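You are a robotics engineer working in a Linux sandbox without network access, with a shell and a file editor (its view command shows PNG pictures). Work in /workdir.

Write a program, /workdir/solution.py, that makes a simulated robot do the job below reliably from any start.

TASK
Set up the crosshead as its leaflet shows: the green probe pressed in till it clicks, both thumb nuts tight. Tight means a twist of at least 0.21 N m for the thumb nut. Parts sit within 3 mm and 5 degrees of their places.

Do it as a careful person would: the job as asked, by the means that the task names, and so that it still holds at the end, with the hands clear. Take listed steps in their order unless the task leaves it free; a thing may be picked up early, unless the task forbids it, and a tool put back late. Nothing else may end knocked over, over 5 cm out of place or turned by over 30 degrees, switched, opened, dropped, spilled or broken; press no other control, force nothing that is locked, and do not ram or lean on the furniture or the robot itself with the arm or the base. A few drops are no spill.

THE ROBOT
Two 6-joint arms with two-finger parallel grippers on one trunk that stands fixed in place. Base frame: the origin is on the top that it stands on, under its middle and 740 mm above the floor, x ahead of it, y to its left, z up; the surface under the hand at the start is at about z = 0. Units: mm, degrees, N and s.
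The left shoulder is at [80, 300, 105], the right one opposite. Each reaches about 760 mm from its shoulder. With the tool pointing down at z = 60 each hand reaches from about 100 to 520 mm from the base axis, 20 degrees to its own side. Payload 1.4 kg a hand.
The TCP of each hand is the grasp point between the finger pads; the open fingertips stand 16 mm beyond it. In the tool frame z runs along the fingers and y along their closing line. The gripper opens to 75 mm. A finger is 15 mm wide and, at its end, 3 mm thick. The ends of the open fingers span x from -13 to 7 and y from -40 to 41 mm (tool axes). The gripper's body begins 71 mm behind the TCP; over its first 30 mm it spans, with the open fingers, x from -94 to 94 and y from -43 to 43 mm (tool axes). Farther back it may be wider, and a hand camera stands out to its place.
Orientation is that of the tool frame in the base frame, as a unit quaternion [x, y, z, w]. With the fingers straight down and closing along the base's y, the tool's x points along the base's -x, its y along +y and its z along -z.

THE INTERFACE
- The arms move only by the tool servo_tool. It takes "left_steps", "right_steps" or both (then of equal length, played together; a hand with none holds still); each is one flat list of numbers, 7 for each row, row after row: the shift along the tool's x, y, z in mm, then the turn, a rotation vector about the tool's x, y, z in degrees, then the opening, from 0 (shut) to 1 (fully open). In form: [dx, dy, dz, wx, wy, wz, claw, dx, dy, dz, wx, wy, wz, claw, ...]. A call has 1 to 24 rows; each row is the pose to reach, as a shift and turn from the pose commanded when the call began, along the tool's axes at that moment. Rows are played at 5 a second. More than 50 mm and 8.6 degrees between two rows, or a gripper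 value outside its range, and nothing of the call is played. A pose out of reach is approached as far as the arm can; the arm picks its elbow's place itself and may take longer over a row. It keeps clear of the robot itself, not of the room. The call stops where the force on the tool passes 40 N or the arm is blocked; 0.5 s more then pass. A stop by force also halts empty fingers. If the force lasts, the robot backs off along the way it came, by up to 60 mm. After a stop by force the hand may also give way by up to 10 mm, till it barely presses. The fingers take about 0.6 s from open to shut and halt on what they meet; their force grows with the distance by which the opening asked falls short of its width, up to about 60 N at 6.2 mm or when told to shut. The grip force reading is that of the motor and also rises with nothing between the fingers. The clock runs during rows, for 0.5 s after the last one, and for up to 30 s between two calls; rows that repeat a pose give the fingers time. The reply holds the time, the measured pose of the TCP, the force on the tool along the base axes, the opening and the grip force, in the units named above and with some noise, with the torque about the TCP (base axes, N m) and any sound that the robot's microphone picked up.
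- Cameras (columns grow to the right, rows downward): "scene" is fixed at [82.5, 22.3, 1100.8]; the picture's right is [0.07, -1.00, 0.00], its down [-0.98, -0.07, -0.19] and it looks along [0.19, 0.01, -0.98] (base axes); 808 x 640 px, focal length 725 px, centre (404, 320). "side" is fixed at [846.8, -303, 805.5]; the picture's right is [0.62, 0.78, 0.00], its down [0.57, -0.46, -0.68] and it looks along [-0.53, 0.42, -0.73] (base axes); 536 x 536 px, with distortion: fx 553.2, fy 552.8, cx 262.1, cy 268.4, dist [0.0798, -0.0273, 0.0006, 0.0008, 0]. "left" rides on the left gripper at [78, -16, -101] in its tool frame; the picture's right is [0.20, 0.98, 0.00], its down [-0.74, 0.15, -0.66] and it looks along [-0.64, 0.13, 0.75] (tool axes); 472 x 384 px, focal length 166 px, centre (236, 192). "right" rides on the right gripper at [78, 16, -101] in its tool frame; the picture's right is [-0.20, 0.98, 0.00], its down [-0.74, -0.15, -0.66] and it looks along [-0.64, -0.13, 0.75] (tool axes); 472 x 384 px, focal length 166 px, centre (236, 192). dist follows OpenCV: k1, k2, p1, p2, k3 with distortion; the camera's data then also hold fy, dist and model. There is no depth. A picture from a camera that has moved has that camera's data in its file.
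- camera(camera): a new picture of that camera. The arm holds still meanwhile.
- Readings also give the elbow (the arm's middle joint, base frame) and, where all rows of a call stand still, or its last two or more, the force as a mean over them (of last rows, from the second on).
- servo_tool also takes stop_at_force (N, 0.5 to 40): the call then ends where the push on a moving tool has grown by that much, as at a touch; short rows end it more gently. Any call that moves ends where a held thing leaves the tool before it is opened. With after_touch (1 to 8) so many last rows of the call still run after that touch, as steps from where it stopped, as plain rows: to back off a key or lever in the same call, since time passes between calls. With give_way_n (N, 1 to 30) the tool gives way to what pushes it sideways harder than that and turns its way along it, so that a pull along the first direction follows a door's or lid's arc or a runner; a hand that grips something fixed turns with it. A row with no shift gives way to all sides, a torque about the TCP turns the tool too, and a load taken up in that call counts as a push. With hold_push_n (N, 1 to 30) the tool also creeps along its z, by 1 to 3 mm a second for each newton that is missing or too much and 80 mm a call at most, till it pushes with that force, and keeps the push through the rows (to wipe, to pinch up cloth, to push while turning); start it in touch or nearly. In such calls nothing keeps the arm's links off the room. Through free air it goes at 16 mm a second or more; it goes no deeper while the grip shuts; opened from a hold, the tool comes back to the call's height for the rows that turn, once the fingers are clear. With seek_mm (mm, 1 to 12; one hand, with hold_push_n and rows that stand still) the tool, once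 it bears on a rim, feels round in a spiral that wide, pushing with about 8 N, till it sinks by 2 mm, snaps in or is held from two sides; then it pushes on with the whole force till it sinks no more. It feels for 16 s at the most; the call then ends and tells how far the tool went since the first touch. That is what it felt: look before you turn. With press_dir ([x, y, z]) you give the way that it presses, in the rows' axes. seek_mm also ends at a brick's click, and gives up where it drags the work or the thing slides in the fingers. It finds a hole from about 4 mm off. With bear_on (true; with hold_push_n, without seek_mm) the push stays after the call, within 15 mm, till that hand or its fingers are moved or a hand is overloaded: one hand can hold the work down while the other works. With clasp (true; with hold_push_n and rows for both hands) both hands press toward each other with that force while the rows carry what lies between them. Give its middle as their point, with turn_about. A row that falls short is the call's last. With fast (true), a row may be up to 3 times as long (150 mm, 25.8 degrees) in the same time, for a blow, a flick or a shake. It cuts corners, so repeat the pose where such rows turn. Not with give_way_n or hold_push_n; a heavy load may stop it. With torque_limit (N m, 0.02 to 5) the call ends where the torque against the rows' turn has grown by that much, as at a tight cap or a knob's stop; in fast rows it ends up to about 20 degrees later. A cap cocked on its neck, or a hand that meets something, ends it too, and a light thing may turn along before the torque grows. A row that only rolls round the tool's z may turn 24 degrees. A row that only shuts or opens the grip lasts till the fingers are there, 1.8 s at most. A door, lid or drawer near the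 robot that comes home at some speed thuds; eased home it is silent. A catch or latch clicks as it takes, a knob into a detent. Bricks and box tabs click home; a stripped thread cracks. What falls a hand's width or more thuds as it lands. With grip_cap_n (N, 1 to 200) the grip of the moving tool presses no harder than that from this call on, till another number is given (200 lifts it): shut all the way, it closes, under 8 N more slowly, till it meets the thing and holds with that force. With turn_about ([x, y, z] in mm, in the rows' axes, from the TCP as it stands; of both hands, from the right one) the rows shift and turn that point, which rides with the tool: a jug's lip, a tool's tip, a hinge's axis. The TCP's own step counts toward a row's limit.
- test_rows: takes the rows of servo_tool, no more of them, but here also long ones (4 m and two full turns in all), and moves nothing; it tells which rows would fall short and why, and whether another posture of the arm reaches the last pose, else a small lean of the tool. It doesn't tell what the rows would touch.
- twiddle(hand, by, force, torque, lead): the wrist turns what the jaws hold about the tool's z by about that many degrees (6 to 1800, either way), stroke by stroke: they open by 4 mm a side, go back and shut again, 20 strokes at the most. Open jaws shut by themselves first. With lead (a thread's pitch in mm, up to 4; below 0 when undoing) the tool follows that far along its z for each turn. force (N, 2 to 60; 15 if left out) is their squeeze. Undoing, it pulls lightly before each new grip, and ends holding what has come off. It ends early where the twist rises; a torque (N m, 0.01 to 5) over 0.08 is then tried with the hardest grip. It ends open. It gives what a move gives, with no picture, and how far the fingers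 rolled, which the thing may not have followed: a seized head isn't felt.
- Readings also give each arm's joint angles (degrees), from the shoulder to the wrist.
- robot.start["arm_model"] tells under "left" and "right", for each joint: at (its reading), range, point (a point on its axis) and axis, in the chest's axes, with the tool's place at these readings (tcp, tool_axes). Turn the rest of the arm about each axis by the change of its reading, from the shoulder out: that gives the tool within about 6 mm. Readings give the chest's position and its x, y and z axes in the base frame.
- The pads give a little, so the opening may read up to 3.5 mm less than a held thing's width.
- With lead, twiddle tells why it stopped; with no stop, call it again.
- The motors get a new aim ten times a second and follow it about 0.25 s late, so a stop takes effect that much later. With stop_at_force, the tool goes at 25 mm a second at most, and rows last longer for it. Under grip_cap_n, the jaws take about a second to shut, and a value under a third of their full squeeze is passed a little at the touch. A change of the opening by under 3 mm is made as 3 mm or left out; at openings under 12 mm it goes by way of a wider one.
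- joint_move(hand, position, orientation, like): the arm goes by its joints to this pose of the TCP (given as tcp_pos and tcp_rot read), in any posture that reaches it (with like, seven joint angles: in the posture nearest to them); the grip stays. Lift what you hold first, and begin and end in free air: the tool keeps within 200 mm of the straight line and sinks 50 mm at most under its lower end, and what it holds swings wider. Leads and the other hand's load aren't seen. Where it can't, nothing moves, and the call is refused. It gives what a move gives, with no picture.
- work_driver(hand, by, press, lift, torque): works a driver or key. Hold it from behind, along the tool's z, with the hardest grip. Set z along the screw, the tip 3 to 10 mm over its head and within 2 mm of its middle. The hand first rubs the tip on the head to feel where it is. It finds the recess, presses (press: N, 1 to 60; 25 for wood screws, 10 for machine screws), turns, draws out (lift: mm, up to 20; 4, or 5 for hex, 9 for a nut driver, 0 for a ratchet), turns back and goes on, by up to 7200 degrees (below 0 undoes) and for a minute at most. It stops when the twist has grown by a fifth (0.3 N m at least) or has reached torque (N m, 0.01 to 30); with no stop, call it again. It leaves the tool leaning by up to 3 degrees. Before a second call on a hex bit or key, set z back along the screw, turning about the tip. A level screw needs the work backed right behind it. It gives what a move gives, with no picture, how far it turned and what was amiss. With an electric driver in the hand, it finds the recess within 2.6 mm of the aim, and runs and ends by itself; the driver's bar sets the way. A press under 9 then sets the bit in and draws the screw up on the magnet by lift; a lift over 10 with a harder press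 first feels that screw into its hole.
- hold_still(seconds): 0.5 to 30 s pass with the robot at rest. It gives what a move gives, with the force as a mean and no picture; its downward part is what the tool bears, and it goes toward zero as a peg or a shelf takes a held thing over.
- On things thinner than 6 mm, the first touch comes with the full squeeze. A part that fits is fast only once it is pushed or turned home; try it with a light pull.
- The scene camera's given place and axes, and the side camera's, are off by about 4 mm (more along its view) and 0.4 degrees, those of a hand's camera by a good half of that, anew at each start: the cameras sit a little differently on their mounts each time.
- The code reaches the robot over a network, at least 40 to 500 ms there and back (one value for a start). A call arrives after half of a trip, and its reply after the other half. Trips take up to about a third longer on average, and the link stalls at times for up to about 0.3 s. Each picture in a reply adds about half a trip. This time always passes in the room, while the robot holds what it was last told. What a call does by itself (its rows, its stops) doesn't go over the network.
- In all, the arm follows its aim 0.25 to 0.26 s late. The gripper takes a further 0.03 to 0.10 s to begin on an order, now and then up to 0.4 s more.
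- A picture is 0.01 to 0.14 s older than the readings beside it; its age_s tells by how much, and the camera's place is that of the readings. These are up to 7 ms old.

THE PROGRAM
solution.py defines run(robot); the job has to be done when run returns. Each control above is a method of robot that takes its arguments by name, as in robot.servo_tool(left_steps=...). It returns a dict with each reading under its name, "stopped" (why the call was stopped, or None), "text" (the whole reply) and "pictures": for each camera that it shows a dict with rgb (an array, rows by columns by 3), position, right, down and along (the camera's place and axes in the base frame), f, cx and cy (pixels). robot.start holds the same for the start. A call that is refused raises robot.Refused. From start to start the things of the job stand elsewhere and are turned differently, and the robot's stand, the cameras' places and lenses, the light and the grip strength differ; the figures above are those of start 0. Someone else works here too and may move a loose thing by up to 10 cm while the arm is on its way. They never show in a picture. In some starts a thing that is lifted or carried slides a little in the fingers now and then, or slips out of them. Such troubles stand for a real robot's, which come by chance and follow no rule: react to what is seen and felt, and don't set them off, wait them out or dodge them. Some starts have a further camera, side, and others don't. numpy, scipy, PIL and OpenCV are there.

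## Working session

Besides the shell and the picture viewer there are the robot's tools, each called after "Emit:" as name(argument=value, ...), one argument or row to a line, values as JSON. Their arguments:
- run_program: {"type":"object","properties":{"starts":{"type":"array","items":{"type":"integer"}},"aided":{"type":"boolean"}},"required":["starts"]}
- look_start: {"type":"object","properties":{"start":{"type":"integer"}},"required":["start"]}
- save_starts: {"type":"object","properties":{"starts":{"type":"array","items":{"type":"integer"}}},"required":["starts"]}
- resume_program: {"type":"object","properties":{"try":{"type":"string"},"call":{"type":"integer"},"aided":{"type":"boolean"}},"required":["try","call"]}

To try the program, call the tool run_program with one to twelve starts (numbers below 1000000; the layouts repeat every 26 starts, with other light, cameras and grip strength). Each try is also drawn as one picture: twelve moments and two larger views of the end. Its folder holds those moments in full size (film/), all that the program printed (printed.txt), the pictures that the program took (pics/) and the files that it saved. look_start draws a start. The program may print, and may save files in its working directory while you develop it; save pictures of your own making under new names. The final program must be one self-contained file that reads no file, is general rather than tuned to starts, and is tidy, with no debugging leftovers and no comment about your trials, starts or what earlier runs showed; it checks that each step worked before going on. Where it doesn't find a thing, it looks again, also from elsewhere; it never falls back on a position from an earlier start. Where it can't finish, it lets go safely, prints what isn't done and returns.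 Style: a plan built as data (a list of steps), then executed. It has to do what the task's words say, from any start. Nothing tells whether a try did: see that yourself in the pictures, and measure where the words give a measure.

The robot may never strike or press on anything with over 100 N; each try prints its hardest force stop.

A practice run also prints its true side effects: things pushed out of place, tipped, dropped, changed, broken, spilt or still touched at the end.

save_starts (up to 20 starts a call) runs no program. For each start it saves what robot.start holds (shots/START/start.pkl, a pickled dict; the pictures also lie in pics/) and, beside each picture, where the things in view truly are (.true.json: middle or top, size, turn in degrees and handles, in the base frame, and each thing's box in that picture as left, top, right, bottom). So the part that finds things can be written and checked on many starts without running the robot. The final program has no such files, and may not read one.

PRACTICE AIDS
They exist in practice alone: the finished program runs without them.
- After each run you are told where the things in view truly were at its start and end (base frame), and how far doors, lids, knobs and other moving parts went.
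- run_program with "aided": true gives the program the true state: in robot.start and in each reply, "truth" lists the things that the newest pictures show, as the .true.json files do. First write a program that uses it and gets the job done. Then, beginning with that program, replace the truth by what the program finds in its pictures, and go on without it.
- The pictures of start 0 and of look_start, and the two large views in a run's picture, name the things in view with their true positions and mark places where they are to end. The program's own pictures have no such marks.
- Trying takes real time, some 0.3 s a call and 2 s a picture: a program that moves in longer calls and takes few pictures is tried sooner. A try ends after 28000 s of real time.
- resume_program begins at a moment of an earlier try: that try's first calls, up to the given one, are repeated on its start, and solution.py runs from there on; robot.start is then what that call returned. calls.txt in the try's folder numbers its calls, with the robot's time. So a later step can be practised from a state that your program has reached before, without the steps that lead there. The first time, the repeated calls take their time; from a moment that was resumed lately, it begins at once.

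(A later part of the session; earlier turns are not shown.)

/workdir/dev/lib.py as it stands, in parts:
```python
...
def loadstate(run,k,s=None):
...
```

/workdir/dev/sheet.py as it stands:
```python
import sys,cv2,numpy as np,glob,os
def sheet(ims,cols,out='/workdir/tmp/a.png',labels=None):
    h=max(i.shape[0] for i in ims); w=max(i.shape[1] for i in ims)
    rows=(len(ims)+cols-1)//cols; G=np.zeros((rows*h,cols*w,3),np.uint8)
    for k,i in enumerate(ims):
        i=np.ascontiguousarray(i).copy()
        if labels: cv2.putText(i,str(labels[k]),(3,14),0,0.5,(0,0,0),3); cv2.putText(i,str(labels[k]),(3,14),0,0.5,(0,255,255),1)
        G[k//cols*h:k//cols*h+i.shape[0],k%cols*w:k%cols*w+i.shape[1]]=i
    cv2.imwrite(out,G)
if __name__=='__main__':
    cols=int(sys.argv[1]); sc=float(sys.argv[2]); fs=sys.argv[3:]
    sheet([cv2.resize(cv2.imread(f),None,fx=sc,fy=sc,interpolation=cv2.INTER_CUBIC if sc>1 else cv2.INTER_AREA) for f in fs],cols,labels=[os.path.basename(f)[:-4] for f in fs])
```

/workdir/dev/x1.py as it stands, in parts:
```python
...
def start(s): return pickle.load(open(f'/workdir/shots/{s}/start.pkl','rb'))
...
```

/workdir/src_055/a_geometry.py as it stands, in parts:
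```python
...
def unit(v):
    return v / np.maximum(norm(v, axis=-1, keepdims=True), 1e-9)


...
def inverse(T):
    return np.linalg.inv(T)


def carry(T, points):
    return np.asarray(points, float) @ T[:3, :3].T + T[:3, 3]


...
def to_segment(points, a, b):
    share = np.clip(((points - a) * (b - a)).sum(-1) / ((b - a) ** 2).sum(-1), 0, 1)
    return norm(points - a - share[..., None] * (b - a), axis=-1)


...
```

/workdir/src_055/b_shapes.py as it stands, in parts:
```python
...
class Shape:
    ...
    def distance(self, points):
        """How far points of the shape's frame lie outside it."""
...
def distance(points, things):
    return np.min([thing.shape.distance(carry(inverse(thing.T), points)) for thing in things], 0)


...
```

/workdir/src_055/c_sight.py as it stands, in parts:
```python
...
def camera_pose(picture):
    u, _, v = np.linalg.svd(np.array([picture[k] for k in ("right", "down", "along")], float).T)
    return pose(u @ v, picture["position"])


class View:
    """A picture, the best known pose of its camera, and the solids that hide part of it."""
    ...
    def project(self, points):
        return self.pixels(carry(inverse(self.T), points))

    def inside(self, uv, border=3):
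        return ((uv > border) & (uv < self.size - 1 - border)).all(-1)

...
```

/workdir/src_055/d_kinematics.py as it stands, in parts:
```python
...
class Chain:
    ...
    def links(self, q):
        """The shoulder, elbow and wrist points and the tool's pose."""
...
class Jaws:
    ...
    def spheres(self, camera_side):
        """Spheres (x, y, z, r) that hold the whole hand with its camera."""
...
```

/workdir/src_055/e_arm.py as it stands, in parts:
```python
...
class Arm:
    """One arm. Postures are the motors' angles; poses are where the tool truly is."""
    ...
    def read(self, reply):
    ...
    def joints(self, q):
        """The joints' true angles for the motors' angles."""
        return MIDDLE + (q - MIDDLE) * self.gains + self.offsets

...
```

```bash
cd /workdir; grep -vE "swept|TRUTH|#" runs/058_start222/log.txt | cut -c1-330 | head -150
```

```text
340 t555 anchored False [-75.22 -33.59  86.21  82.11  90.29  -0.3 ] [-75.09 -33.55  85.92  82.19  90.2   -0.52]
341 t556 anchored False [-75.08 -34.45  87.44  81.01  90.45   0.9 ] [-75.24 -34.59  87.26  80.98  90.28   0.71]
342 t556 found 5 of 5 ('nut', 1.04, [615.0, -141.0]) ('collar', 1.03, [461.0, -420.0]) ('collar', 1.03, [558.0, -100.0]) ('nut', 1.03, [462.0, -104.0]) ('plate', 0.99, [193.0, -274.0])
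342 t556 STATE 16 call 342
351 t556 hold plate right 23.82 tilt -27 [-22.92   0.     5.46] 35 bank 0.00
353 t568 KEY servo_tool the right forearm leant on something, up to 18 N 
354 t568 sighted plate [ 190.24 -276.29   -0.23] [ 190.21 -276.27   -0.03] 0.82
355 t570 KEY servo_tool the right forearm leant on something, up to 24 N 
356 t571 KEY servo_tool the right forearm leant on something, up to 26 N 
357 t572 KEY servo_tool the right forearm leant on something, up to 26 N 
358 t573 KEY servo_tool the right forearm leant on something, up to 25 N 
358 t573 HELD [ 18.82   3.02 130.22  66.98  95.59 -13.51] [ 1.45  2.42  1.47  1.31  0.19 -0.06] [ 3.65  4.62  3.67  3.46 -0.11  0.01] gap 2.00 -3.48 [ 1.7 -5.4  6.7] clock: 572.7
left_tcp_pos: [222.5, 298.3, 809.4]
left_tcp_rot: [0.0, 0.104, 0.0, 0.995]
left_contact_force: [-0.7, 0.3, -0.7]
left_wrist_torque: [-0.04, -0.01, -0.02]
left_width: 71.0
left_finger_force: 0.0
left_joint angles: [1.0, -14.8, 0.0, 56.4, -29.7, 90.2, -1.0]
left_elbow: [12.0, 301.0, 360.1]
right_tcp_pos: [192.4, -282.8, 35.5]
right_tcp_rot: [-0.282, 0.942, -0.056, -0.173]
right_contact_force: [1.7, -5.4, 6.7]
right_wrist_torque: [-0.03, -0.16, -0.04]
right_width: 57.9
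right_finger_force: 0.0
right_joint angles: [18.8, 3.0, 0.0, 130.2, 67.0, 95.6, -13.5]
right_elbow: [92.0, -289.0, 3
358 t573 TROUBLE the right hand was held back
359 t574 KEY servo_tool the right forearm leant on something, up to 20 N 
360 t576 KEY servo_tool the right forearm leant on something, up to 20 N 
363 t585 found 5 of 5 ('nut', 1.04, [615.0, -141.0]) ('collar', 1.03, [461.0, -420.0]) ('collar', 1.03, [558.0, -100.0]) ('plate', 1.03, [193.0, -274.0]) ('nut', 1.02, [462.0, -104.0])
372 t585 hold plate right 29.84 tilt -27 [-22.92   0.     5.46] 35 bank 0.00
374 t597 KEY servo_tool the right forearm leant on something, up to 16 N 
375 t597 sighted plate [ 190.63 -276.64    0.18] [ 190.73 -276.71   -0.02] 0.82
376 t599 KEY servo_tool the right forearm leant on something, up to 23 N 
377 t600 KEY servo_tool the right forearm leant on something, up to 19 N 
378 t601 KEY servo_tool the right forearm leant on something, up to 20 N 
379 t602 KEY servo_tool the right forearm leant on something, up to 20 N 
379 t602 HELD [ 20.51   3.07 130.45  67.02  95.58 -13.8 ] [-0.42  2.43  1.15  1.28  0.25  0.13] [ 0.32  4.63  3.35  2.1  -0.23  0.32] gap 1.47 -3.18 [-2.  -1.   4.9] clock: 602.2
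left_tcp_pos: [222.6, 301.0, 810.9]
left_tcp_rot: [0.0, 0.104, 0.003, 0.995]
left_contact_force: [-0.5, 1.6, -0.1]
left_wrist_torque: [-0.02, 0.0, 0.0]
left_width: 71.0
left_finger_force: 0.0
left_joint angles: [-0.4, -14.4, 0.0, 55.4, -29.2, 90.0, 0.1]
left_elbow: [14.8, 300.1, 361.1]
right_tcp_pos: [190.5, -279.6, 35.1]
right_tcp_rot: [-0.298, 0.936, -0.058, -0.175]
right_contact_force: [-2.0, -1.0, 4.9]
right_wrist_torque: [0.02, -0.17, 0.1]
right_width: 58.2
right_finger_force: 0.1
right_joint angles: [20.5, 3.1, 0.0, 130.5, 67.0, 95.6, -13.8]
right_elbow: [92.0, -288.0, 368.9
379 t602 TROUBLE the right hand was held back
380 t603 KEY servo_tool the right forearm leant on something, up to 18 N 
381 t605 KEY servo_tool the right forearm leant on something, up to 18 N 
384 t615 found 5 of 5 ('nut', 1.04, [615.0, -141.0]) ('collar', 1.03, [461.0, -420.0]) ('collar', 1.03, [558.0, -100.0]) ('plate', 1.03, [193.0, -274.0]) ('nut', 1.02, [462.0, -104.0])
416 t615 option left [ 0.87 -0.5   0.  ] 5 5.17 90.00
416 t615 option left [ 1.   -0.09  0.  ] 5 9.23 51.25
416 t615 option left [ 0.57 -0.82  0.  ] 5 4.17 86.16
416 t615 option left [0.94 0.34 0.  ] 5 23.94 34.87
416 t615 option left [ 0.17 -0.98  0.  ] 5 4.55 86.21
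416 t615 option right [ 0.87 -0.5   0.  ] 5 inf 44.41
416 t615 option right [ 1.   -0.09  0.  ] 5 inf 47.82
416 t615 option right [ 0.57 -0.82  0.  ] 5 inf 26.85
416 t615 option right [0.94 0.34 0.  ] 5 inf 53.85
416 t615 option right [ 0.17 -0.98  0.  ] 5 inf 21.34
416 t615 rake left 17.17 -30.00 -30.00 [-0.1  -0.79 -0.61] [ 0.81  0.3  -0.51]
417 t634 TROUBLE the right arm fell short: it was held back
418 t639 TROUBLE the right arm fell short: it was held back
420 t640 found 5 of 5 ('nut', 1.04, [615.0, -141.0]) ('collar', 1.03, [461.0, -420.0]) ('collar', 1.03, [558.0, -100.0]) ('nut', 1.02, [462.0, -104.0]) ('plate', 1.02, [193.0, -274.0])
452 t640 option left [ 0.87 -0.5   0.  ] 5 5.15 90.00
452 t640 option left [ 1.   -0.09  0.  ] 5 9.21 51.26
452 t640 option left [ 0.57 -0.82  0.  ] 5 4.17 86.16
452 t640 option left [0.94 0.34 0.  ] 5 23.89 34.87
452 t640 option left [ 0.17 -0.98  0.  ] 5 4.54 86.20
452 t640 option right [ 0.87 -0.5   0.  ] 5 inf 44.36
452 t640 option right [ 1.   -0.09  0.  ] 5 inf 47.82
452 t640 option right [ 0.57 -0.82  0.  ] 5 inf 26.84
452 t640 option right [0.94 0.34 0.  ] 5 inf 53.83
452 t640 option right [ 0.17 -0.98  0.  ] 5 inf 21.34
452 t640 rake left 17.15 -30.00 -30.00 [-0.1  -0.79 -0.61] [ 0.81  0.3  -0.51]
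453 t659 TROUBLE the right arm fell short: it was held back
455 t664 found 5 of 5 ('nut', 1.04, [615.0, -141.0]) ('collar', 1.03, [558.0, -100.0]) ('collar', 1.03, [461.0, -420.0]) ('plate', 1.02, [193.0, -274.0]) ('nut', 1.02, [462.0, -104.0])
489 t664 option left [ 0.87 -0.5   0.  ] 5 5.15 90.00
489 t664 option left [ 1.   -0.09  0.  ] 5 9.21 51.27
489 t664 option left [ 0.57 -0.82  0.  ] 5 4.18 86.16
489 t664 option left [0.94 0.34 0.  ] 5 23.89 34.87
489 t664 option left [ 0.17 -0.98  0.  ] 5 4.55 86.20
489 t664 option right [ 0.87 -0.5   0.  ] 5 inf 44.42
489 t664 option right [ 1.   -0.09  0.  ] 5 inf 47.82
489 t664 option right [ 0.57 -0.82  0.  ] 5 inf 26.85
489 t664 option right [0.94 0.34 0.  ] 5 inf 53.85
489 t664 option right [ 0.17 -0.98  0.  ] 5 inf 21.34
489 t664 rake left 17.15 -30.00 -30.00 [-0.1  -0.79 -0.61] [ 0.81  0.3  -0.51]
490 t682 TROUBLE the right arm fell short: it was held back
492 t687 found 5 of 5 ('nut', 1.04, [615.0, -141.0]) ('collar', 1.03, [558.0, -100.0]) ('collar', 1.03, [461.0, -420.0]) ('nut', 1.02, [462.0, -104.0]) ('plate', 1.02, [193.0, -274.0])
524 t687 option left [ 0.87 -0.5   0.  ] 5 5.14 90.00
524 t687 option left [ 1.   -0.09  0.  ] 5 9.21 51.26
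524 t687 option left [ 0.57 -0.82  0.  ] 5 4.17 86.16
524 t687 option left [0.94 0.34 0.  ] 5 23.89 34.87
524 t687 option left [ 0.17 -0.98  0.  ] 5 4.54 86.20
524 t687 option right [ 0.87 -0.5   0.  ] 5 inf 44.37
524 t687 option right [ 1.   -0.09  0.  ] 5 inf 47.82
524 t687 option right [ 0.57 -0.82  0.  ] 5 inf 26.84
524 t687 option right [0.94 0.34 0.  ] 5 inf 53.83
524 t687 option right [ 0.17 -0.98  0.  ] 5 inf 21.34
524 t687 rake left 17.14 -30.00 -30.00 [-0.1  -0.79 -0.61] [ 0.81  0.3  -0.51]
525 t707 TROUBLE the right arm fell short: it was held back
527 t712 found 5 of 5 ('nut', 1.04, [615.0, -141.0]) ('collar', 1.03, [461.0, -420.0]) ('collar', 1.03, [558.0, -100.0]) ('nut', 1.02, [462.0, -104.0]) ('plate', 1.02, [193.0, -274.0])
559 t712 option left [ 0.87 -0.5   0.  ] 5 5.15 90.00
559 t712 option left [ 1.   -0.09  0.  ] 5 9.21 51.26
559 t712 option left [ 0.57 -0.82  0.  ] 5 4.17 86.16
559 t712 option left [0.94 0.34 0.  ] 5 23.89 34.87
559 t712 option left [ 0.17 -0.98  0.  ] 5 4.54 86.20
559 t712 option right [ 0.87 -0.5   0.  ] 5 inf 44.38
559 t712 option right [ 1.   -0.09  0.  ] 5 inf 47.82
559 t712 option right [ 0.57 -0.82  0.  ] 5 inf 26.84
559 t712 option right [0.94 0.34 0.  ] 5 inf 53.84
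559 t712 option right [ 0.17 -0.98  0.  ] 5 inf 21.34
559 t712 rake left 17.15 -30.00 -30.00 [-0.1  -0.79 -0.61] [ 0.81  0.3  -0.51]
563 t738 sighted plate [ 195.58 -277.27   -1.1 ] [ 194.58 -275.46   -0.  ] 0.81
565 t740 sighted plate [ 194.1  -276.89    0.02] [ 194.12 -277.19    0.01] 0.94
569 t748 dragged [ 1.24 -5.01  5.66]
570 t751 dragged [ 1.43 -1.65 -0.7 ]
571 t753 dragged [-5.68  2.97 -0.37]
576 t768 found 5 of 5 ('nut', 1.04, [615.0, -141.0]) ('collar', 1.03, [558.0, -100.0]) ('collar', 1.03, [461.0, -420.0]) ('nut', 1.02, [462.0, -104.0]) ('plate', 1.02, [194.0, -276.0])
609 t768 option left [ 0.87 -0.5   0.  ] 5 5.25 90.00
609 t768 option left [ 1.   -0.09  0.  ] 5 9.15 51.99
609 t768 option left [ 0.57 -0.82  0.  ] 5 4.48 90.00
609 t768 option left [0.94 0.34 0.  ] 5 24.74 35.59
609 t768 option left [ 0.17 -0.98  0.  ] 5 4.59 86.17
609 t768 option right [ 0.87 -0.5   0.  ] 5 inf 45.34
609 t768 option right [ 1.   -0.09  0.  ] 5 inf 47.91
609 t768 option right [ 0.57 -0.82  0.  ] 5 inf 27.13
609 t768 option right [0.94 0.34 0.  ] 5 inf 54.13
609 t768 option right [ 0.17 -0.98  0.  ] 5 inf 21.42
609 t768 rake left 17.25 -30.00 -30.00 [-0.03 -0.82 -0.57] [ 0.78  0.34 -0.53]
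613 t794 sighted plate [ 195.24 -278.29   -1.77] [ 193.97 -275.53   -0.07] 0.78
615 t796 sighted plate [ 194.63 -279.75    0.02] [ 194.54 -280.05    0.01] 0.96
620 t805 dragged [-0.18 -5.    4.55]
621 t808 dragged [ 1.03 -2.85  2.8 ]
622 t810 dragged [-6.07  1.47 -0.14]
627 t825 found 5 of 5 ('nut', 1.04, [615.0, -141.0]) ('collar', 1.03, [461.0, -420.0]) ('collar', 1.03, [558.0, -100.0]) ('nut', 1.02, [462.0, -104.0]) ('plate', 1.02, [195.0, -278.0])
649 t825 option left [ 0.87 -0.5   0.  ] 5 5.14 90.00
649 t825 option left [ 1.   -0.09  0.  ] 5 9.91 57.23
649 t825 option left [ 0.57 -0.82  0.  ] 5 4.46 90.00
```

```bash
cd /workdir; grep -E "swept|TROUBLE|leant|STOPPED|anchored|RESULT" runs/058_start222/log.txt | cut -c1-200 | head -70; grep -l "leant on" runs/0[45]*/log.txt | xargs grep -c "leant on"
```

```text
340 t555 anchored False [-75.22 -33.59  86.21  82.11  90.29  -0.3 ] [-75.09 -33.55  85.92  82.19  90.2   -0.52]
341 t556 anchored False [-75.08 -34.45  87.44  81.01  90.45   0.9 ] [-75.24 -34.59  87.26  80.98  90.28   0.71]
352 t563 swept left [  0.9  -14.5   56.35 -29.64  90.09  -1.  ] [-0.69  0.01 -0.01 -0.34 -0.18  0.87] [ 2.44 -1.81  0.54] False
353 t568 KEY servo_tool the right forearm leant on something, up to 18 N 
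353 t568 swept right [ 18.57   3.65 127.97  70.78  95.34 -13.09] [ 1.62  2.39  1.54 -0.75  0.24 -0.15] [10.32  0.7   8.03] False
355 t570 KEY servo_tool the right forearm leant on something, up to 24 N 
356 t571 KEY servo_tool the right forearm leant on something, up to 26 N 
357 t572 KEY servo_tool the right forearm leant on something, up to 26 N 
358 t573 KEY servo_tool the right forearm leant on something, up to 25 N 
358 t573 TROUBLE the right hand was held back
359 t574 KEY servo_tool the right forearm leant on something, up to 20 N 
360 t576 KEY servo_tool the right forearm leant on something, up to 20 N 
361 t580 swept right [-78.54 -34.48  89.03  81.12  86.35  -1.06] [ 4.01  0.3  -0.8   0.18  3.42  1.38] [-0.26 -1.41 -7.  ] False
362 t585 swept left [-75.7  -35.52  88.96  80.32  89.8    0.61] [-0.03  0.33 -0.83  0.88 -0.01 -0.14] [-0.82  0.57 -2.13] False
373 t592 swept left [ -0.55 -14.36  55.34 -29.1   90.04   0.21] [ 0.64 -0.12  0.82 -0.7   0.01 -0.5 ] [-1.71  1.64  3.09] False
374 t597 KEY servo_tool the right forearm leant on something, up to 16 N 
374 t597 swept right [ 20.79   3.78 128.06  71.65  97.32 -12.15] [ 1.37  2.67  1.93 -1.82  0.3  -0.14] [ 8.32 -0.17 10.7 ] False
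376 t599 KEY servo_tool the right forearm leant on something, up to 23 N 
377 t600 KEY servo_tool the right forearm leant on something, up to 19 N 
378 t601 KEY servo_tool the right forearm leant on something, up to 20 N 
379 t602 KEY servo_tool the right forearm leant on something, up to 20 N 
379 t602 TROUBLE the right hand was held back
380 t603 KEY servo_tool the right forearm leant on something, up to 18 N 
381 t605 KEY servo_tool the right forearm leant on something, up to 18 N 
382 t610 swept right [-78.95 -33.56  88.87  80.68  86.4   -1.84] [ 4.79 -0.4  -0.46  0.34  4.12  2.21] [-1.18 -6.7  -7.68] False
383 t615 swept left [-73.3  -34.7   88.09  81.03  91.21   0.82] [-1.68 -0.57  0.47  0.04 -1.22 -1.24] [ 2.31  0.5  -1.16] False
417 t634 swept right [ -1.09 -16.16  57.75 -30.77  92.     4.29] [ 3.29  1.74 -0.86  0.58  0.2  -2.82] [-11.76  -5.73   1.29] False
417 t634 TROUBLE the right arm fell short: it was held back
418 t639 swept right [-79.39 -35.1   88.8   80.69  86.37  -1.89] [ 6.19  0.27 -0.51  0.52  5.43  2.96] [-3.61 -1.54 -3.23] False
418 t639 TROUBLE the right arm fell short: it was held back
419 t640 swept right [-77.16 -34.72  88.65  80.91  88.33  -0.33] [ 4.36 -0.04 -0.76  0.3   3.87  1.8 ] [-1.36 -1.58 -4.01] False
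453 t659 swept right [ -1.62 -16.47  57.91 -30.72  91.82   5.  ] [ 3.82  1.88 -1.41  0.58  0.38 -3.33] [-14.12  -6.17   1.36] False
453 t659 TROUBLE the right arm fell short: it was held back
454 t664 swept right [-78.27 -34.86  88.45  80.62  87.4   -0.78] [ 5.07 -0.13 -0.55  0.64  4.4   2.05] [-2.25 -2.4  -1.89] False
490 t682 swept right [ -1.63 -16.23  56.92 -30.28  91.63   5.48] [ 3.83  1.55 -0.7   0.37  0.57 -3.34] [-17.26  -5.23   3.69] False
490 t682 TROUBLE the right arm fell short: it was held back
491 t687 swept right [-77.89 -35.3   87.64  81.24  87.41   0.02] [ 4.69  0.22 -0.01  0.25  4.39  1.72] [-1.47  1.62  2.04] False
525 t707 swept right [ -2.79 -16.75  58.21 -30.71  91.69   6.19] [ 4.99  2.25 -1.76  0.66  0.51 -4.47] [-15.49  -8.2    0.99] False
525 t707 TROUBLE the right arm fell short: it was held back
526 t712 swept right [-76.06 -34.58  87.8   81.11  89.05   1.39] [ 2.86 -0.32  0.04  0.23  2.75  0.34] [ 0.95 -0.99 -0.36] False
560 t730 swept right [ -0.38 -16.38  57.16 -30.44  92.11   3.07] [ 2.58  1.63 -0.59  0.32  0.09 -2.17] [-17.72  -4.95   3.3 ] False
562 t738 swept left [66.27 18.87 98.65 11.25 62.96 21.33] [-0.14 -0.22  0.57 -0.6  -0.04 -0.27] [1.23 1.46 2.53] False
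564 t740 swept left [69.74 37.9  89.01  0.09 67.09 24.09] [ 0.15  0.87  0.1  -0.1   0.14  0.13] [4.38 1.06 5.41] False
574 t762 swept left [-75.8  -35.22  88.37  80.41  89.9   -0.61] [ 0.58 -0.02 -0.12  0.22  0.41  0.48] [-2.13  1.74 -0.  ] False
575 t768 swept right [-77.03 -34.31  88.2   80.82  87.02  -2.32] [ 3.83 -0.01 -0.33  0.72  3.52  1.38] [ 1.58 -2.86 -2.41] False
610 t787 swept right [ -0.48 -15.96  57.22 -30.29  92.07   3.21] [ 2.68  1.63 -0.87  0.54  0.13 -2.36] [-11.46  -4.98   1.9 ] False
612 t794 swept left [ 68.24  16.39 104.27   3.98  68.    27.13] [-0.05  0.6  -0.21  0.09 -0.28 -0.01] [-5.97 -0.84  1.19] False
614 t796 swept left [71.05 35.88 94.47 -7.14 70.87 29.29] [ 0.23  1.05 -0.19  0.36  0.45  0.02] [-0.49 -1.23  6.07] False
625 t820 swept left [-74.8  -34.61  87.44  81.32  90.72   0.54] [-0.38 -0.56  0.38  0.26 -0.22 -0.63] [-0.94  0.6   1.24] False
626 t825 swept right [-77.08 -34.25  88.61  80.55  86.81  -2.92] [ 3.88  0.1  -1.    1.27  3.75  1.44] [ 1.89 -3.92 -4.11] False
650 t841 swept right [ -1.37 -15.94  57.14 -30.32  91.91   3.62] [ 3.57  1.73 -1.29  1.01  0.29 -2.94] [-12.    -6.82   2.19] False
652 t848 swept left [ 66.82  18.18 100.96   8.39  67.69  35.15] [ 0.1   0.29  0.08 -0.06 -0.21 -0.05] [-0.61  0.46  1.87] False
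654 t851 swept left [70.5  37.01 90.9  -1.87 71.42 37.92] [ 0.12  1.15  0.05 -0.33  0.06  0.14] [0.42 0.01 8.03] False
664 t873 swept left [-75.17 -34.91  87.95  80.61  90.37  -0.41] [-0.01 -0.19 -0.21  0.45  0.11  0.11] [-1.4   2.07  0.96] False
665 t878 swept right [-76.81 -33.76  87.41  81.67  87.32  -3.07] [ 3.61 -0.28 -0.25  0.62  3.33  1.18] [ 0.62 -2.29 -1.74] False
689 t895 swept right [ -1.18 -16.21  57.58 -30.46  91.99   3.53] [ 3.38  1.82 -1.46  0.94  0.21 -3.18] [-12.41  -6.55   1.45] False
691 t902 swept left [64.82 24.25 90.12 19.2  54.84 12.55] [ 0.35  0.23  0.22 -0.36  0.12  0.22] [-0.68  0.25  1.76] False
693 t905 swept left [68.67 42.99 78.96  8.79 58.46 16.11] [ 0.2   0.57  0.39 -0.14  0.23  0.18] [-0.4  -2.09  5.13] False
705 t929 swept left [-76.   -35.01  88.26  80.7   89.8   -0.87] [ 0.83 -0.34  0.02  0.01  0.7   0.62] [-2.69  1.57 -0.67] False
706 t934 swept right [-78.37 -34.29  87.76  81.4   86.2   -4.12] [ 5.17  0.23 -0.59  0.76  4.4   1.96] [-1.78 -1.84 -1.56] False
706 t934 TROUBLE the right arm fell short: it was held back
707 t935 swept right [-78.12 -34.16  87.66  81.77  86.11  -4.11] [ 5.32  0.1  -0.49  0.11  4.89  2.34] [-0.96 -0.83 -2.2 ] False
707 t935 TROUBLE the right arm fell short: it was held back
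708 t936 swept right [-77.54 -34.32  87.78  81.61  86.83  -3.63] [ 4.74  0.26 -0.61  0.15  4.17  1.86] [-0.95 -0.75 -2.07] False
732 t953 swept right [ -1.38 -15.49  56.25 -29.6   91.92   3.73] [ 3.58  1.42 -0.35 -0.    0.28 -3.32] [-10.73  -6.8    3.21] False
734 t961 swept left [65.77 21.01 97.36 10.37 58.29 18.5 ] [ 0.29 -0.35  0.14 -0.25 -0.08  0.23] [-4.18 -0.88 -0.5 ] False
736 t965 swept left [69.13 40.71 85.62  0.11 61.78 21.62] [ 0.31 -0.    0.72 -0.28  0.16  0.15] [-0.53 -2.84  2.96] False
745 t979 swept left [66.45 44.81 76.11  8.22 57.45 19.8 ] [ 0.03 -0.25 -0.97  0.67 -0.01 -0.18] [ 0.05  1.71 -3.41] False
747 t987 swept left [-75.17 -34.75  87.56  81.23  90.38  -0.22] [ 0.18 -0.52  0.16 -0.14  0.03  0.02] [-1.71  0.57  1.12] False
748 t992 swept right [-76.99 -34.04  88.73  80.49  87.1   -3.4 ] [ 3.79 -0.14 -0.98  1.06  3.55  1.2 ] [ 1.23 -5.11 -5.21] False
14
```

```bash
cd /workdir; ls runs/058_start222/film runs/058_start222/pics | head -40; cp runs/058_start222/film.png tmp/a.png; grep -n "ARM_BASE\|^POST\|^BLOCK" -A3 src/b_shapes.py | head -40
```

```text
runs/058_start222/film:
00_0s.png
01_80s.png
02_214s.png
03_416s.png
04_664s.png
05_878s.png
06_1045s.png
07_1340s.png
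08_1435s.png
09_1531s.png
10_1655s.png
11_1748s.png

runs/058_start222/pics:
1003_right.json
1003_right.png
1005_right.json
1005_right.png
1007_right.json
1007_right.png
1013_right.json
1013_right.png
1017_right.json
1017_right.png
1019_right.json
1019_right.png
1021_right.json
1021_right.png
1023_right.json
1023_right.png
1025_right.json
1025_right.png
1027_right.json
1027_right.png
1033_right.json
1033_right.png
1035_right.json
1035_right.png
1037_right.json
93:BLOCK = Shape(
94-    cones=[(x, y, TOP, STUD_TOP, 4, 4) for x, y in STUDS] + [(x, y, 10, 15, 7, 7) for x in (-61, 61) for y in (-74, 74)],
95-    boxes=[(0, 0, 0, 10, 73, 85.3), (0, 0, 0, TOP, 58, 58), (75, 0, 12, TOP - 2, 17, 26)],
96-    bores=[(0, 0, TOP - 30, TOP + 1, 21.7), (*PROBE_HOLE, TOP - 26, TOP + 1, 2.6)]
--
137:POST = turned_shape([(0, 45, 50, 50), (45, 1000, 30, 30)])
138:ARM_BASE = turned_shape([(0, 135, 45, 45)])
139-LEAFLET = Shape(boxes=[(2, 0, 0, 328, 2, 210), (70, 0, 0, 220, 70, 200)])
140-
141-
```

```bash
cd /workdir; cat > /tmp/t.py <<'E'
exec(open('/workdir/dev/lib.py').read())
job=loadstate('057_start222',16); arm=job.arms[1]
print(arm.chain.base, arm.chain.range, arm.offsets)
for q in ([18.57,3.65,127.97,70.78,95.34,-13.09],[18.82,3.02,130.22,66.98,95.59,-13.51],[20.79,3.78,128.06,71.65,97.32,-12.15],[20.51,3.07,130.45,67.02,95.58,-13.8]):
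    q=np.array(q); S=arm.spheres(q,58)
    sh,el,wr,T=arm.chain.links(arm.joints(q)); print('sh',sh,'el',el,'wr',wr,'tcp',T[:3,3],'cam',carry(T,(78,16,-101)),'root',carry(T,(-44,0,-166)))
    for t in job.things:
        d=t.shape.distance(carry(inverse(t.T),S[:,:3]))-S[:,3]
        if d.min()<25: print('  ',t.kind,t.place,round(d.min(),1),d.argmin(),S[d.argmin()])
E
python /tmp/t.py; grep -n "leant" runs/058_start222/log.txt | tail -3
```

```text
[  60. -300.  105.] [[-148.  -88.    2.  -88.    2. -118.]
 [ 173.  118.  175.   88.  178.  118.]] [ 0.39  1.3  -0.67  1.54  1.26 -0.31]
sh [  78.91 -293.5   105.  ] el [ 100.4  -286.11  368.02] wr [ 309.51 -214.24  246.63] tcp [ 187.64 -286.93   48.6 ] cam [ 156.4  -288.17  173.36] root [ 279.97 -224.44  179.23]
   block [ 352.7  -174.25    0.  ] 11.2 2 [ 262.5  -201.3    96.28   25.  ]
   heater [ 296.13 -174.21   32.5 ] 10.7 2 [ 262.5  -201.3    96.28   25.  ]
   probe [ 322.98 -203.93   46.  ] 18.0 1 [ 277.58 -223.69   96.57   25.  ]
   plate [ 186.38 -225.18   -0.  ] 22.1 19 [ 173.18 -257.8    33.83    1.71]
sh [  78.89 -293.42  105.  ] el [  97.58 -286.9   368.26] wr [ 303.03 -215.28  240.63] tcp [ 189.05 -286.94   37.65] cam [ 153.49 -289.98  161.22] root [ 275.94 -224.77  172.11]
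   block [ 352.7  -174.25    0.  ] 6.6 2 [ 261.41 -200.87   88.71   25.  ]
   heater [ 296.13 -174.21   32.5 ] 10.8 2 [ 261.41 -200.87   88.71   25.  ]
   probe [ 322.98 -203.93   46.  ] 18.2 1 [ 276.77 -223.07   89.29   25.  ]
   plate [ 186.38 -225.18   -0.  ] 10.9 19 [ 175.08 -257.8    22.56    1.71]
sh [  78.65 -292.77  105.  ] el [ 100.4  -284.34  367.97] wr [ 306.12 -204.6   245.72] tcp [ 185.71 -287.76   51.33] cam [ 154.79 -285.04  176.14] root [ 275.82 -216.41  178.93]
   block [ 352.7  -174.25    0.  ] 11.2 2 [ 257.47 -197.62   95.25   25.  ]
   heater [ 296.13 -174.21   32.5 ] 12.5 2 [ 257.47 -197.62   95.25   25.  ]
   probe [ 322.98 -203.93   46.  ] 18.8 0 [ 289.31 -241.17   97.61   25.  ]
   plate [ 186.38 -225.18   -0.  ] 23.8 19 [ 170.25 -260.03   35.53    1.71]
sh [  78.68 -292.86  105.  ] el [  97.4  -285.71  368.24] wr [ 300.06 -208.3   239.55] tcp [ 187.3  -283.85   37.31] cam [ 152.67 -288.06  161.1 ] root [ 272.9  -218.72  171.18]
   block [ 352.7  -174.25    0.  ] 5.4 2 [ 257.15 -195.43   87.83   25.  ]
   heater [ 296.13 -174.21   32.5 ] 11.4 2 [ 257.15 -195.43   87.83   25.  ]
   probe [ 322.98 -203.93   46.  ] 16.6 0 [ 289.37 -238.76   88.83   25.  ]
   plate [ 186.38 -225.18   -0.  ] 10.6 19 [ 172.39 -255.34   22.29    1.71]
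65:379 t602 KEY servo_tool the right forearm leant on something, up to 20 N 
84:380 t603 KEY servo_tool the right forearm leant on something, up to 18 N 
85:381 t605 KEY servo_tool the right forearm leant on something, up to 18 N 
```

```bash
cd /workdir; python dev/sheet.py 2 1.0 runs/058_start222/film/04_664s.png runs/056_start222/film/0[6-9]*.png; ls runs/056_start222/film/
```

```text
00_0s.png
01_28s.png
02_64s.png
03_116s.png
04_170s.png
05_238s.png
06_332s.png
07_465s.png
08_555s.png
09_644s.png
10_734s.png
11_812s.png
```

View /workdir/tmp/a.png

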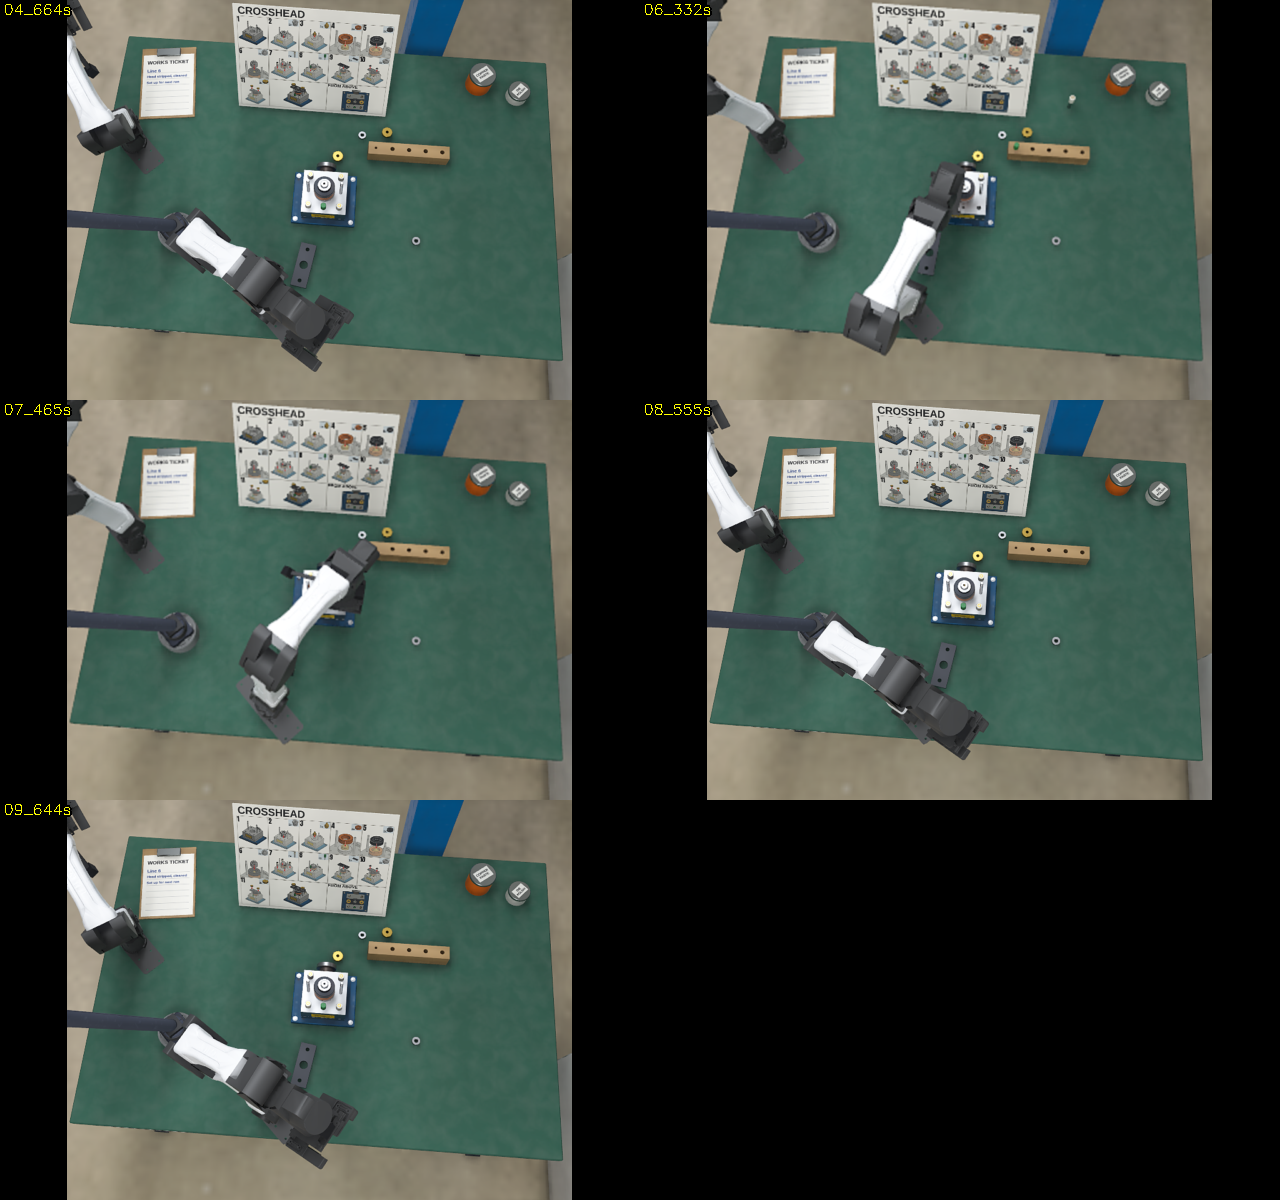

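```bash
cd /workdir; cat > /tmp/t.py <<'E'
exec(open('/workdir/dev/lib.py').read())
job=loadstate('057_start222',16); A={a.side:a for a in job.arms}
def terms(ch,q):
    shoulder, elbow, wrist, T = ch.links(q); out=[]
    for x,y,z,radius in ((80,18*ch.sign,-138,41),(-34,0,-82,97),(78,16*ch.sign,-101,30)):
        c=(T@(x,y,z,1))[:3]; out+=[to_segment(c,shoulder,elbow)-radius-35,to_segment(c,ch.base*(1,1,0),ch.base)-radius-33]
    return np.array(out)
R=[]
for f in sorted(glob.glob('/workdir/runs/0[345]*/log.txt')):
    for l in open(f):
        m=re.search(r'swept (\w+) \[([^\]]*)\] \[([^\]]*)\] \[([^\]]*)\]',l)
        if m:
            q=np.array(m[2].split(),float)
            if q[2]>105 or q[3]>75 and q[1]>-20:
                t=terms(A[m[1]].chain,q)
                if t.min()<25: R.append((t,f.split('/')[-2],l.split()[0],q,m[3]))
for k in (0,4,2):
    print('term',k)
    for r in sorted(R,key=lambda r:r[0][k])[:14]: print(r[0].round(),r[1],r[2],r[3].round(),r[4])
E
python /tmp/t.py
```

```text
term 0
[ -6.  54. -19.   3.  -6.  33.] 037_start106 782 [-13.  -6. 140.  72.  83.  12.] -0.1   0.07 -0.17  0.13  0.11 -0.08
[ -6.  58. -21.   1.  -6.  37.] 037_start106 786 [-13.  -7. 139.  75.  83.  11.] -0.1   0.07 -0.17  0.13  0.11 -0.08
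[ -6.  58. -21.   1.  -6.  37.] 037_start106 790 [-13.  -7. 139.  75.  83.  11.] -0.1   0.07 -0.17  0.13  0.11 -0.08
[ -5.  59. -20.   1.  -6.  37.] 037_start106 794 [-13.  -7. 139.  75.  83.  11.] -0.1   0.07 -0.17  0.13  0.11 -0.08
[ -5.  60. -20.   2.  -6.  38.] 037_start106 798 [-13.  -7. 139.  75.  83.  11.] -0.1   0.07 -0.17  0.13  0.11 -0.08
[ -4.  69. -16.   6.  -6.  46.] 037_start106 460 [ -9.  -5. 137.  77.  83.  10.]  0.63  0.32 -0.44  0.19  0.03  0.45
[ 3. 73. 36. 59.  5. 53.] 058_start222 374 [ 21.   4. 128.  72.  97. -12.]  1.37  2.67  1.93 -1.82  0.3  -0.14
[ 3. 24. 58. 79. 42. 60.] 052_start1 45 [ -6. -41. 154.  19. 102.   8.] -0.58 -1.05  0.24 -0.32 -0.24 -0.39
[ 4. 25. 40. 62. 10. 30.] 045_start163 363 [ 88. -21. 140.  50.  84. -28.]  0.04 -0.1   0.13 -0.26  0.23  0.14
[ 4. 72. 38. 61.  7. 53.] 058_start222 353 [ 19.   4. 128.  71.  95. -13.]  1.62  2.39  1.54 -0.75  0.24 -0.15
[ 6. 50. -4. 18. 10. 35.] 035_start17 169 [ 43. -19. 139.  68.  96. -33.] -0.44 -0.07 -0.25 -0.01  0.17 -0.3 
[ 7. 51. -0. 21. 11. 37.] 034_start17 162 [ 43. -18. 138.  68.  96. -33.] -0.25 -1.06  0.8  -0.12  0.35 -0.16
[ 8. 49. -2. 20. 12. 35.] 045_start173 175 [ 41. -20. 139.  68.  95. -34.]  0.08 -0.82  0.55  0.01  0.14  0.11
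[10. 36. 48. 70. 17. 37.] 035_start7 385 [ 91. -17. 137.  53.  87. -26.] -0.25  0.32  0.35 -0.29  0.32 -0.16
term 4
[ -6.  58. -21.   1.  -6.  37.] 037_start106 786 [-13.  -7. 139.  75.  83.  11.] -0.1   0.07 -0.17  0.13  0.11 -0.08
[ -6.  58. -21.   1.  -6.  37.] 037_start106 790 [-13.  -7. 139.  75.  83.  11.] -0.1   0.07 -0.17  0.13  0.11 -0.08
[ -5.  59. -20.   1.  -6.  37.] 037_start106 794 [-13.  -7. 139.  75.  83.  11.] -0.1   0.07 -0.17  0.13  0.11 -0.08
[ -6.  54. -19.   3.  -6.  33.] 037_start106 782 [-13.  -6. 140.  72.  83.  12.] -0.1   0.07 -0.17  0.13  0.11 -0.08
[ -5.  60. -20.   2.  -6.  38.] 037_start106 798 [-13.  -7. 139.  75.  83.  11.] -0.1   0.07 -0.17  0.13  0.11 -0.08
[ -4.  69. -16.   6.  -6.  46.] 037_start106 460 [ -9.  -5. 137.  77.  83.  10.]  0.63  0.32 -0.44  0.19  0.03  0.45
[ 3. 73. 36. 59.  5. 53.] 058_start222 374 [ 21.   4. 128.  72.  97. -12.]  1.37  2.67  1.93 -1.82  0.3  -0.14
[ 4. 72. 38. 61.  7. 53.] 058_start222 353 [ 19.   4. 128.  71.  95. -13.]  1.62  2.39  1.54 -0.75  0.24 -0.15
[ 6. 50. -4. 18. 10. 35.] 035_start17 169 [ 43. -19. 139.  68.  96. -33.] -0.44 -0.07 -0.25 -0.01  0.17 -0.3 
[ 4. 25. 40. 62. 10. 30.] 045_start163 363 [ 88. -21. 140.  50.  84. -28.]  0.04 -0.1   0.13 -0.26  0.23  0.14
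[ 7. 51. -0. 21. 11. 37.] 034_start17 162 [ 43. -18. 138.  68.  96. -33.] -0.25 -1.06  0.8  -0.12  0.35 -0.16
[ 8. 49. -2. 20. 12. 35.] 045_start173 175 [ 41. -20. 139.  68.  95. -34.]  0.08 -0.82  0.55  0.01  0.14  0.11
[ 16. 109.   7.  34.  13.  85.] 037_start106 757 [ -8.  -3. 127.  86.  83.  11.]  0.02  0.25 -0.31  0.3   0.23 -0.09
[15. 51.  7. 28. 14. 35.] 045_start168 65 [ 36. -29. 137.  67.  90.  20.]  0.04 -0.15  0.23 -0.25 -0.21 -0.06
term 2
[ -6.  58. -21.   1.  -6.  37.] 037_start106 786 [-13.  -7. 139.  75.  83.  11.] -0.1   0.07 -0.17  0.13  0.11 -0.08
[ -6.  58. -21.   1.  -6.  37.] 037_start106 790 [-13.  -7. 139.  75.  83.  11.] -0.1   0.07 -0.17  0.13  0.11 -0.08
[ -5.  59. -20.   1.  -6.  37.] 037_start106 794 [-13.  -7. 139.  75.  83.  11.] -0.1   0.07 -0.17  0.13  0.11 -0.08
[ -5.  60. -20.   2.  -6.  38.] 037_start106 798 [-13.  -7. 139.  75.  83.  11.] -0.1   0.07 -0.17  0.13  0.11 -0.08
[ -6.  54. -19.   3.  -6.  33.] 037_start106 782 [-13.  -6. 140.  72.  83.  12.] -0.1   0.07 -0.17  0.13  0.11 -0.08
[ -4.  69. -16.   6.  -6.  46.] 037_start106 460 [ -9.  -5. 137.  77.  83.  10.]  0.63  0.32 -0.44  0.19  0.03  0.45
[ 29.  56. -16.   4.  26.  41.] 054_start9 420 [  3. -38. 140.  70.  92.  33.] -0.63  0.32  0.28 -0.75 -0.06 -0.66
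[ 26.  54. -15.   5.  23.  38.] 044_start139 76 [  2. -37. 140.  70.  92.  31.]  0.2  -0.14  0.13 -0.41  0.05  0.1 
[ 28.  55. -15.   5.  25.  40.] 032_start9 63 [  2. -37. 140.  70.  92.  32.]  0.33 -0.34  0.23 -0.25  0.37  0.28
[ 21.  52. -12.   7.  19.  36.] 037_start113 64 [  4. -36. 140.  70.  91.  28.]  0.2  -0.1   0.27 -0.35  0.04  0.12
[20. 53. -9. 11. 18. 37.] 049_start9 65 [  2. -34. 139.  70.  91.  26.]  0.22 -0.51  0.42 -0.25  0.14  0.03
[29. 44. -8. 13. 30. 47.] 051_start148 610 [ -0. -37. 148.  58.  64. -68.]  0.09 -0.38  0.38 -0.34  0.17  0.29
[18. 29. -7. 15. 17. 30.] 044_start135 527 [ 33. -39. 148.  54.  98.  34.] -0.25 -0.15  0.26 -0.29 -0.2  -0.16
[ 6. 50. -4. 18. 10. 35.] 035_start17 169 [ 43. -19. 139.  68.  96. -33.] -0.44 -0.07 -0.25 -0.01  0.17 -0.3 
```

```bash
cd /workdir; cat > /tmp/t.py <<'E'
exec(open('/workdir/dev/lib.py').read())
ims=[]
for s in sorted(int(x) for x in os.listdir('shots')):
    S=start(s)
    if 'side' not in S['pictures']: continue
    class R: start=S
    arms=[]; arms+=[Arm(R,x,arms) for x in('left','right')]
    P=S['pictures']['side']; v=View(P,camera_pose(P))
    for a in arms:
        sp=a.spheres(a.q,75); _,el,wr,T=a.chain.links(a.q)
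        c=v.project(carry(T,(-44,0,-150)))
        ray=unit(carry(T,(-44,0,-150))-v.T[:3,3])
        if not v.inside(c,70): continue
        k=3;half=85
        M=np.array([[k,0,k*(half-c[0])],[0,k,k*(half-c[1])]],float)
        im=cv2.warpAffine((255*(np.clip(v.rgb,0,255)/255)**.55).astype(np.uint8)[:,:,::-1].copy(),M,(2*half*k,2*half*k),flags=cv2.INTER_CUBIC)
        for x,y,z,r in sp:
            if r>11:
                p=v.project(np.array([x,y,z]))@M[:,:2].T+M[:,2]; d=carry(inverse(v.T),(x,y,z))[2]
                cv2.circle(im,tuple(p.round().astype(int)),int(k*r*v.focal[0]/d),(0,0,255),1,cv2.LINE_AA)
        ims.append((-abs(ray@T[:3,1]),s,im))
ims.sort(key=lambda x:x[:2]); print([(round(a,2),s) for a,s,_ in ims])
ims=[i[2] for i in ims[:6]]
cv2.imwrite('tmp/a.png',np.vstack([np.hstack(ims[:3]),np.hstack(ims[3:6])]))
E
python /tmp/t.py
```

```text
[(np.float64(-0.97), 69), (np.float64(-0.93), 5), (np.float64(-0.93), 69), (np.float64(-0.86), 31), (np.float64(-0.85), 56), (np.float64(-0.84), 73), (np.float64(-0.83), 5), (np.float64(-0.81), 12), (np.float64(-0.81), 61), (np.float64(-0.8), 89), (np.float64(-0.79), 99), (np.float64(-0.79), 16), (np.float64(-0.79), 43), (np.float64(-0.79), 35), (np.float64(-0.79), 95), (np.float64(-0.78), 87), (np.float64(-0.77), 70), (np.float64(-0.74), 62), (np.float64(-0.74), 37), (np.float64(-0.73), 30), (np.float64(-0.72), 45), (np.float64(-0.72), 74), (np.float64(-0.71), 63), (np.float64(-0.7), 52), (np.float64(-0.7), 14), (np.float64(-0.7), 18), (np.float64(-0.69), 51), (np.float64(-0.69), 80), (np.float64(-0.68), 60), (np.float64(-0.68), 8), (np.float64(-0.68), 67), (np.float64(-0.68), 78), (np.float64(-0.68), 28), (np.float64(-0.67), 68), (np.float64(-0.67), 64), (np.float64(-0.67), 0), (np.float64(-0.67), 82), (np.float64(-0.66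), 44), (np.float64(-0.66), 25), (np.float64(-0.66), 42), (np.float64(-0.65), 86), (np.float64(-0.65), 56), (np.float64(-0.65), 11), (np.float64(-0.65), 22), (np.float64(-0.64), 9), (np.float64(-0.64), 39), (np.float64(-0.64), 103), (np.float64(-0.64), 34), (np.float64(-0.64), 77), (np.float64(-0.64), 2), (np.float64(-0.63), 4), (np.float64(-0.62), 75), (np.float64(-0.62), 91), (np.float64(-0.61), 65), (np.float64(-0.61), 31), (np.float64(-0.61), 13), (np.float64(-0.61), 38), (np.float64(-0.61), 26), (np.float64(-0.6), 90), (np.float64(-0.57), 48), (np.float64(-0.57), 71), (np.float64(-0.53), 76), (np.float64(-0.52), 84), (np.float64(-0.51), 92), (np.float64(-0.5), 7), (np.float64(-0.49), 102), (np.float64(-0.47), 40), (np.float64(-0.45), 59), (np.float64(-0.45), 46), (np.float64(-0.44), 94), (np.float64(-0.41), 66), (np.float64(-0.4), 88), (np.float64(-0.4), 55), (np.float64(-0.4), 96), (np.float64(-0.39), 54), (np.float64(-0.38), 62), (np.float64(-0.37), 61), (np.float64(-0.35), 9), (np.float64(-0.35), 58), (np.float64(-0.35), 75), (np.float64(-0.33), 80), (np.float64(-0.32), 12), (np.float64(-0.32), 85), (np.float64(-0.31), 42), (np.float64(-0.29), 15), (np.float64(-0.29), 90), (np.float64(-0.26), 64), (np.float64(-0.26), 48), (np.float64(-0.25), 19), (np.float64(-0.24), 87), (np.float64(-0.24), 17), (np.float64(-0.22), 83), (np.float64(-0.2), 33), (np.float64(-0.2), 98), (np.float64(-0.17), 49), (np.float64(-0.15), 98), (np.float64(-0.14), 10), (np.float64(-0.12), 41), (np.float64(-0.12), 6), (np.float64(-0.11), 55), (np.float64(-0.11), 79), (np.float64(-0.1), 23), (np.float64(-0.1), 39), (np.float64(-0.09), 20), (np.float64(-0.08), 101), (np.float64(-0.08), 72), (np.float64(-0.08), 57), (np.float64(-0.07), 36), (np.float64(-0.06), 91), (np.float64(-0.06), 67), (np.float64(-0.05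), 24), (np.float64(-0.05), 27), (np.float64(-0.05), 65), (np.float64(-0.05), 13), (np.float64(-0.03), 97), (np.float64(-0.03), 68), (np.float64(-0.02), 1), (np.float64(-0.02), 53), (np.float64(-0.01), 100), (np.float64(-0.0), 32), (np.float64(-0.0), 50)]
```

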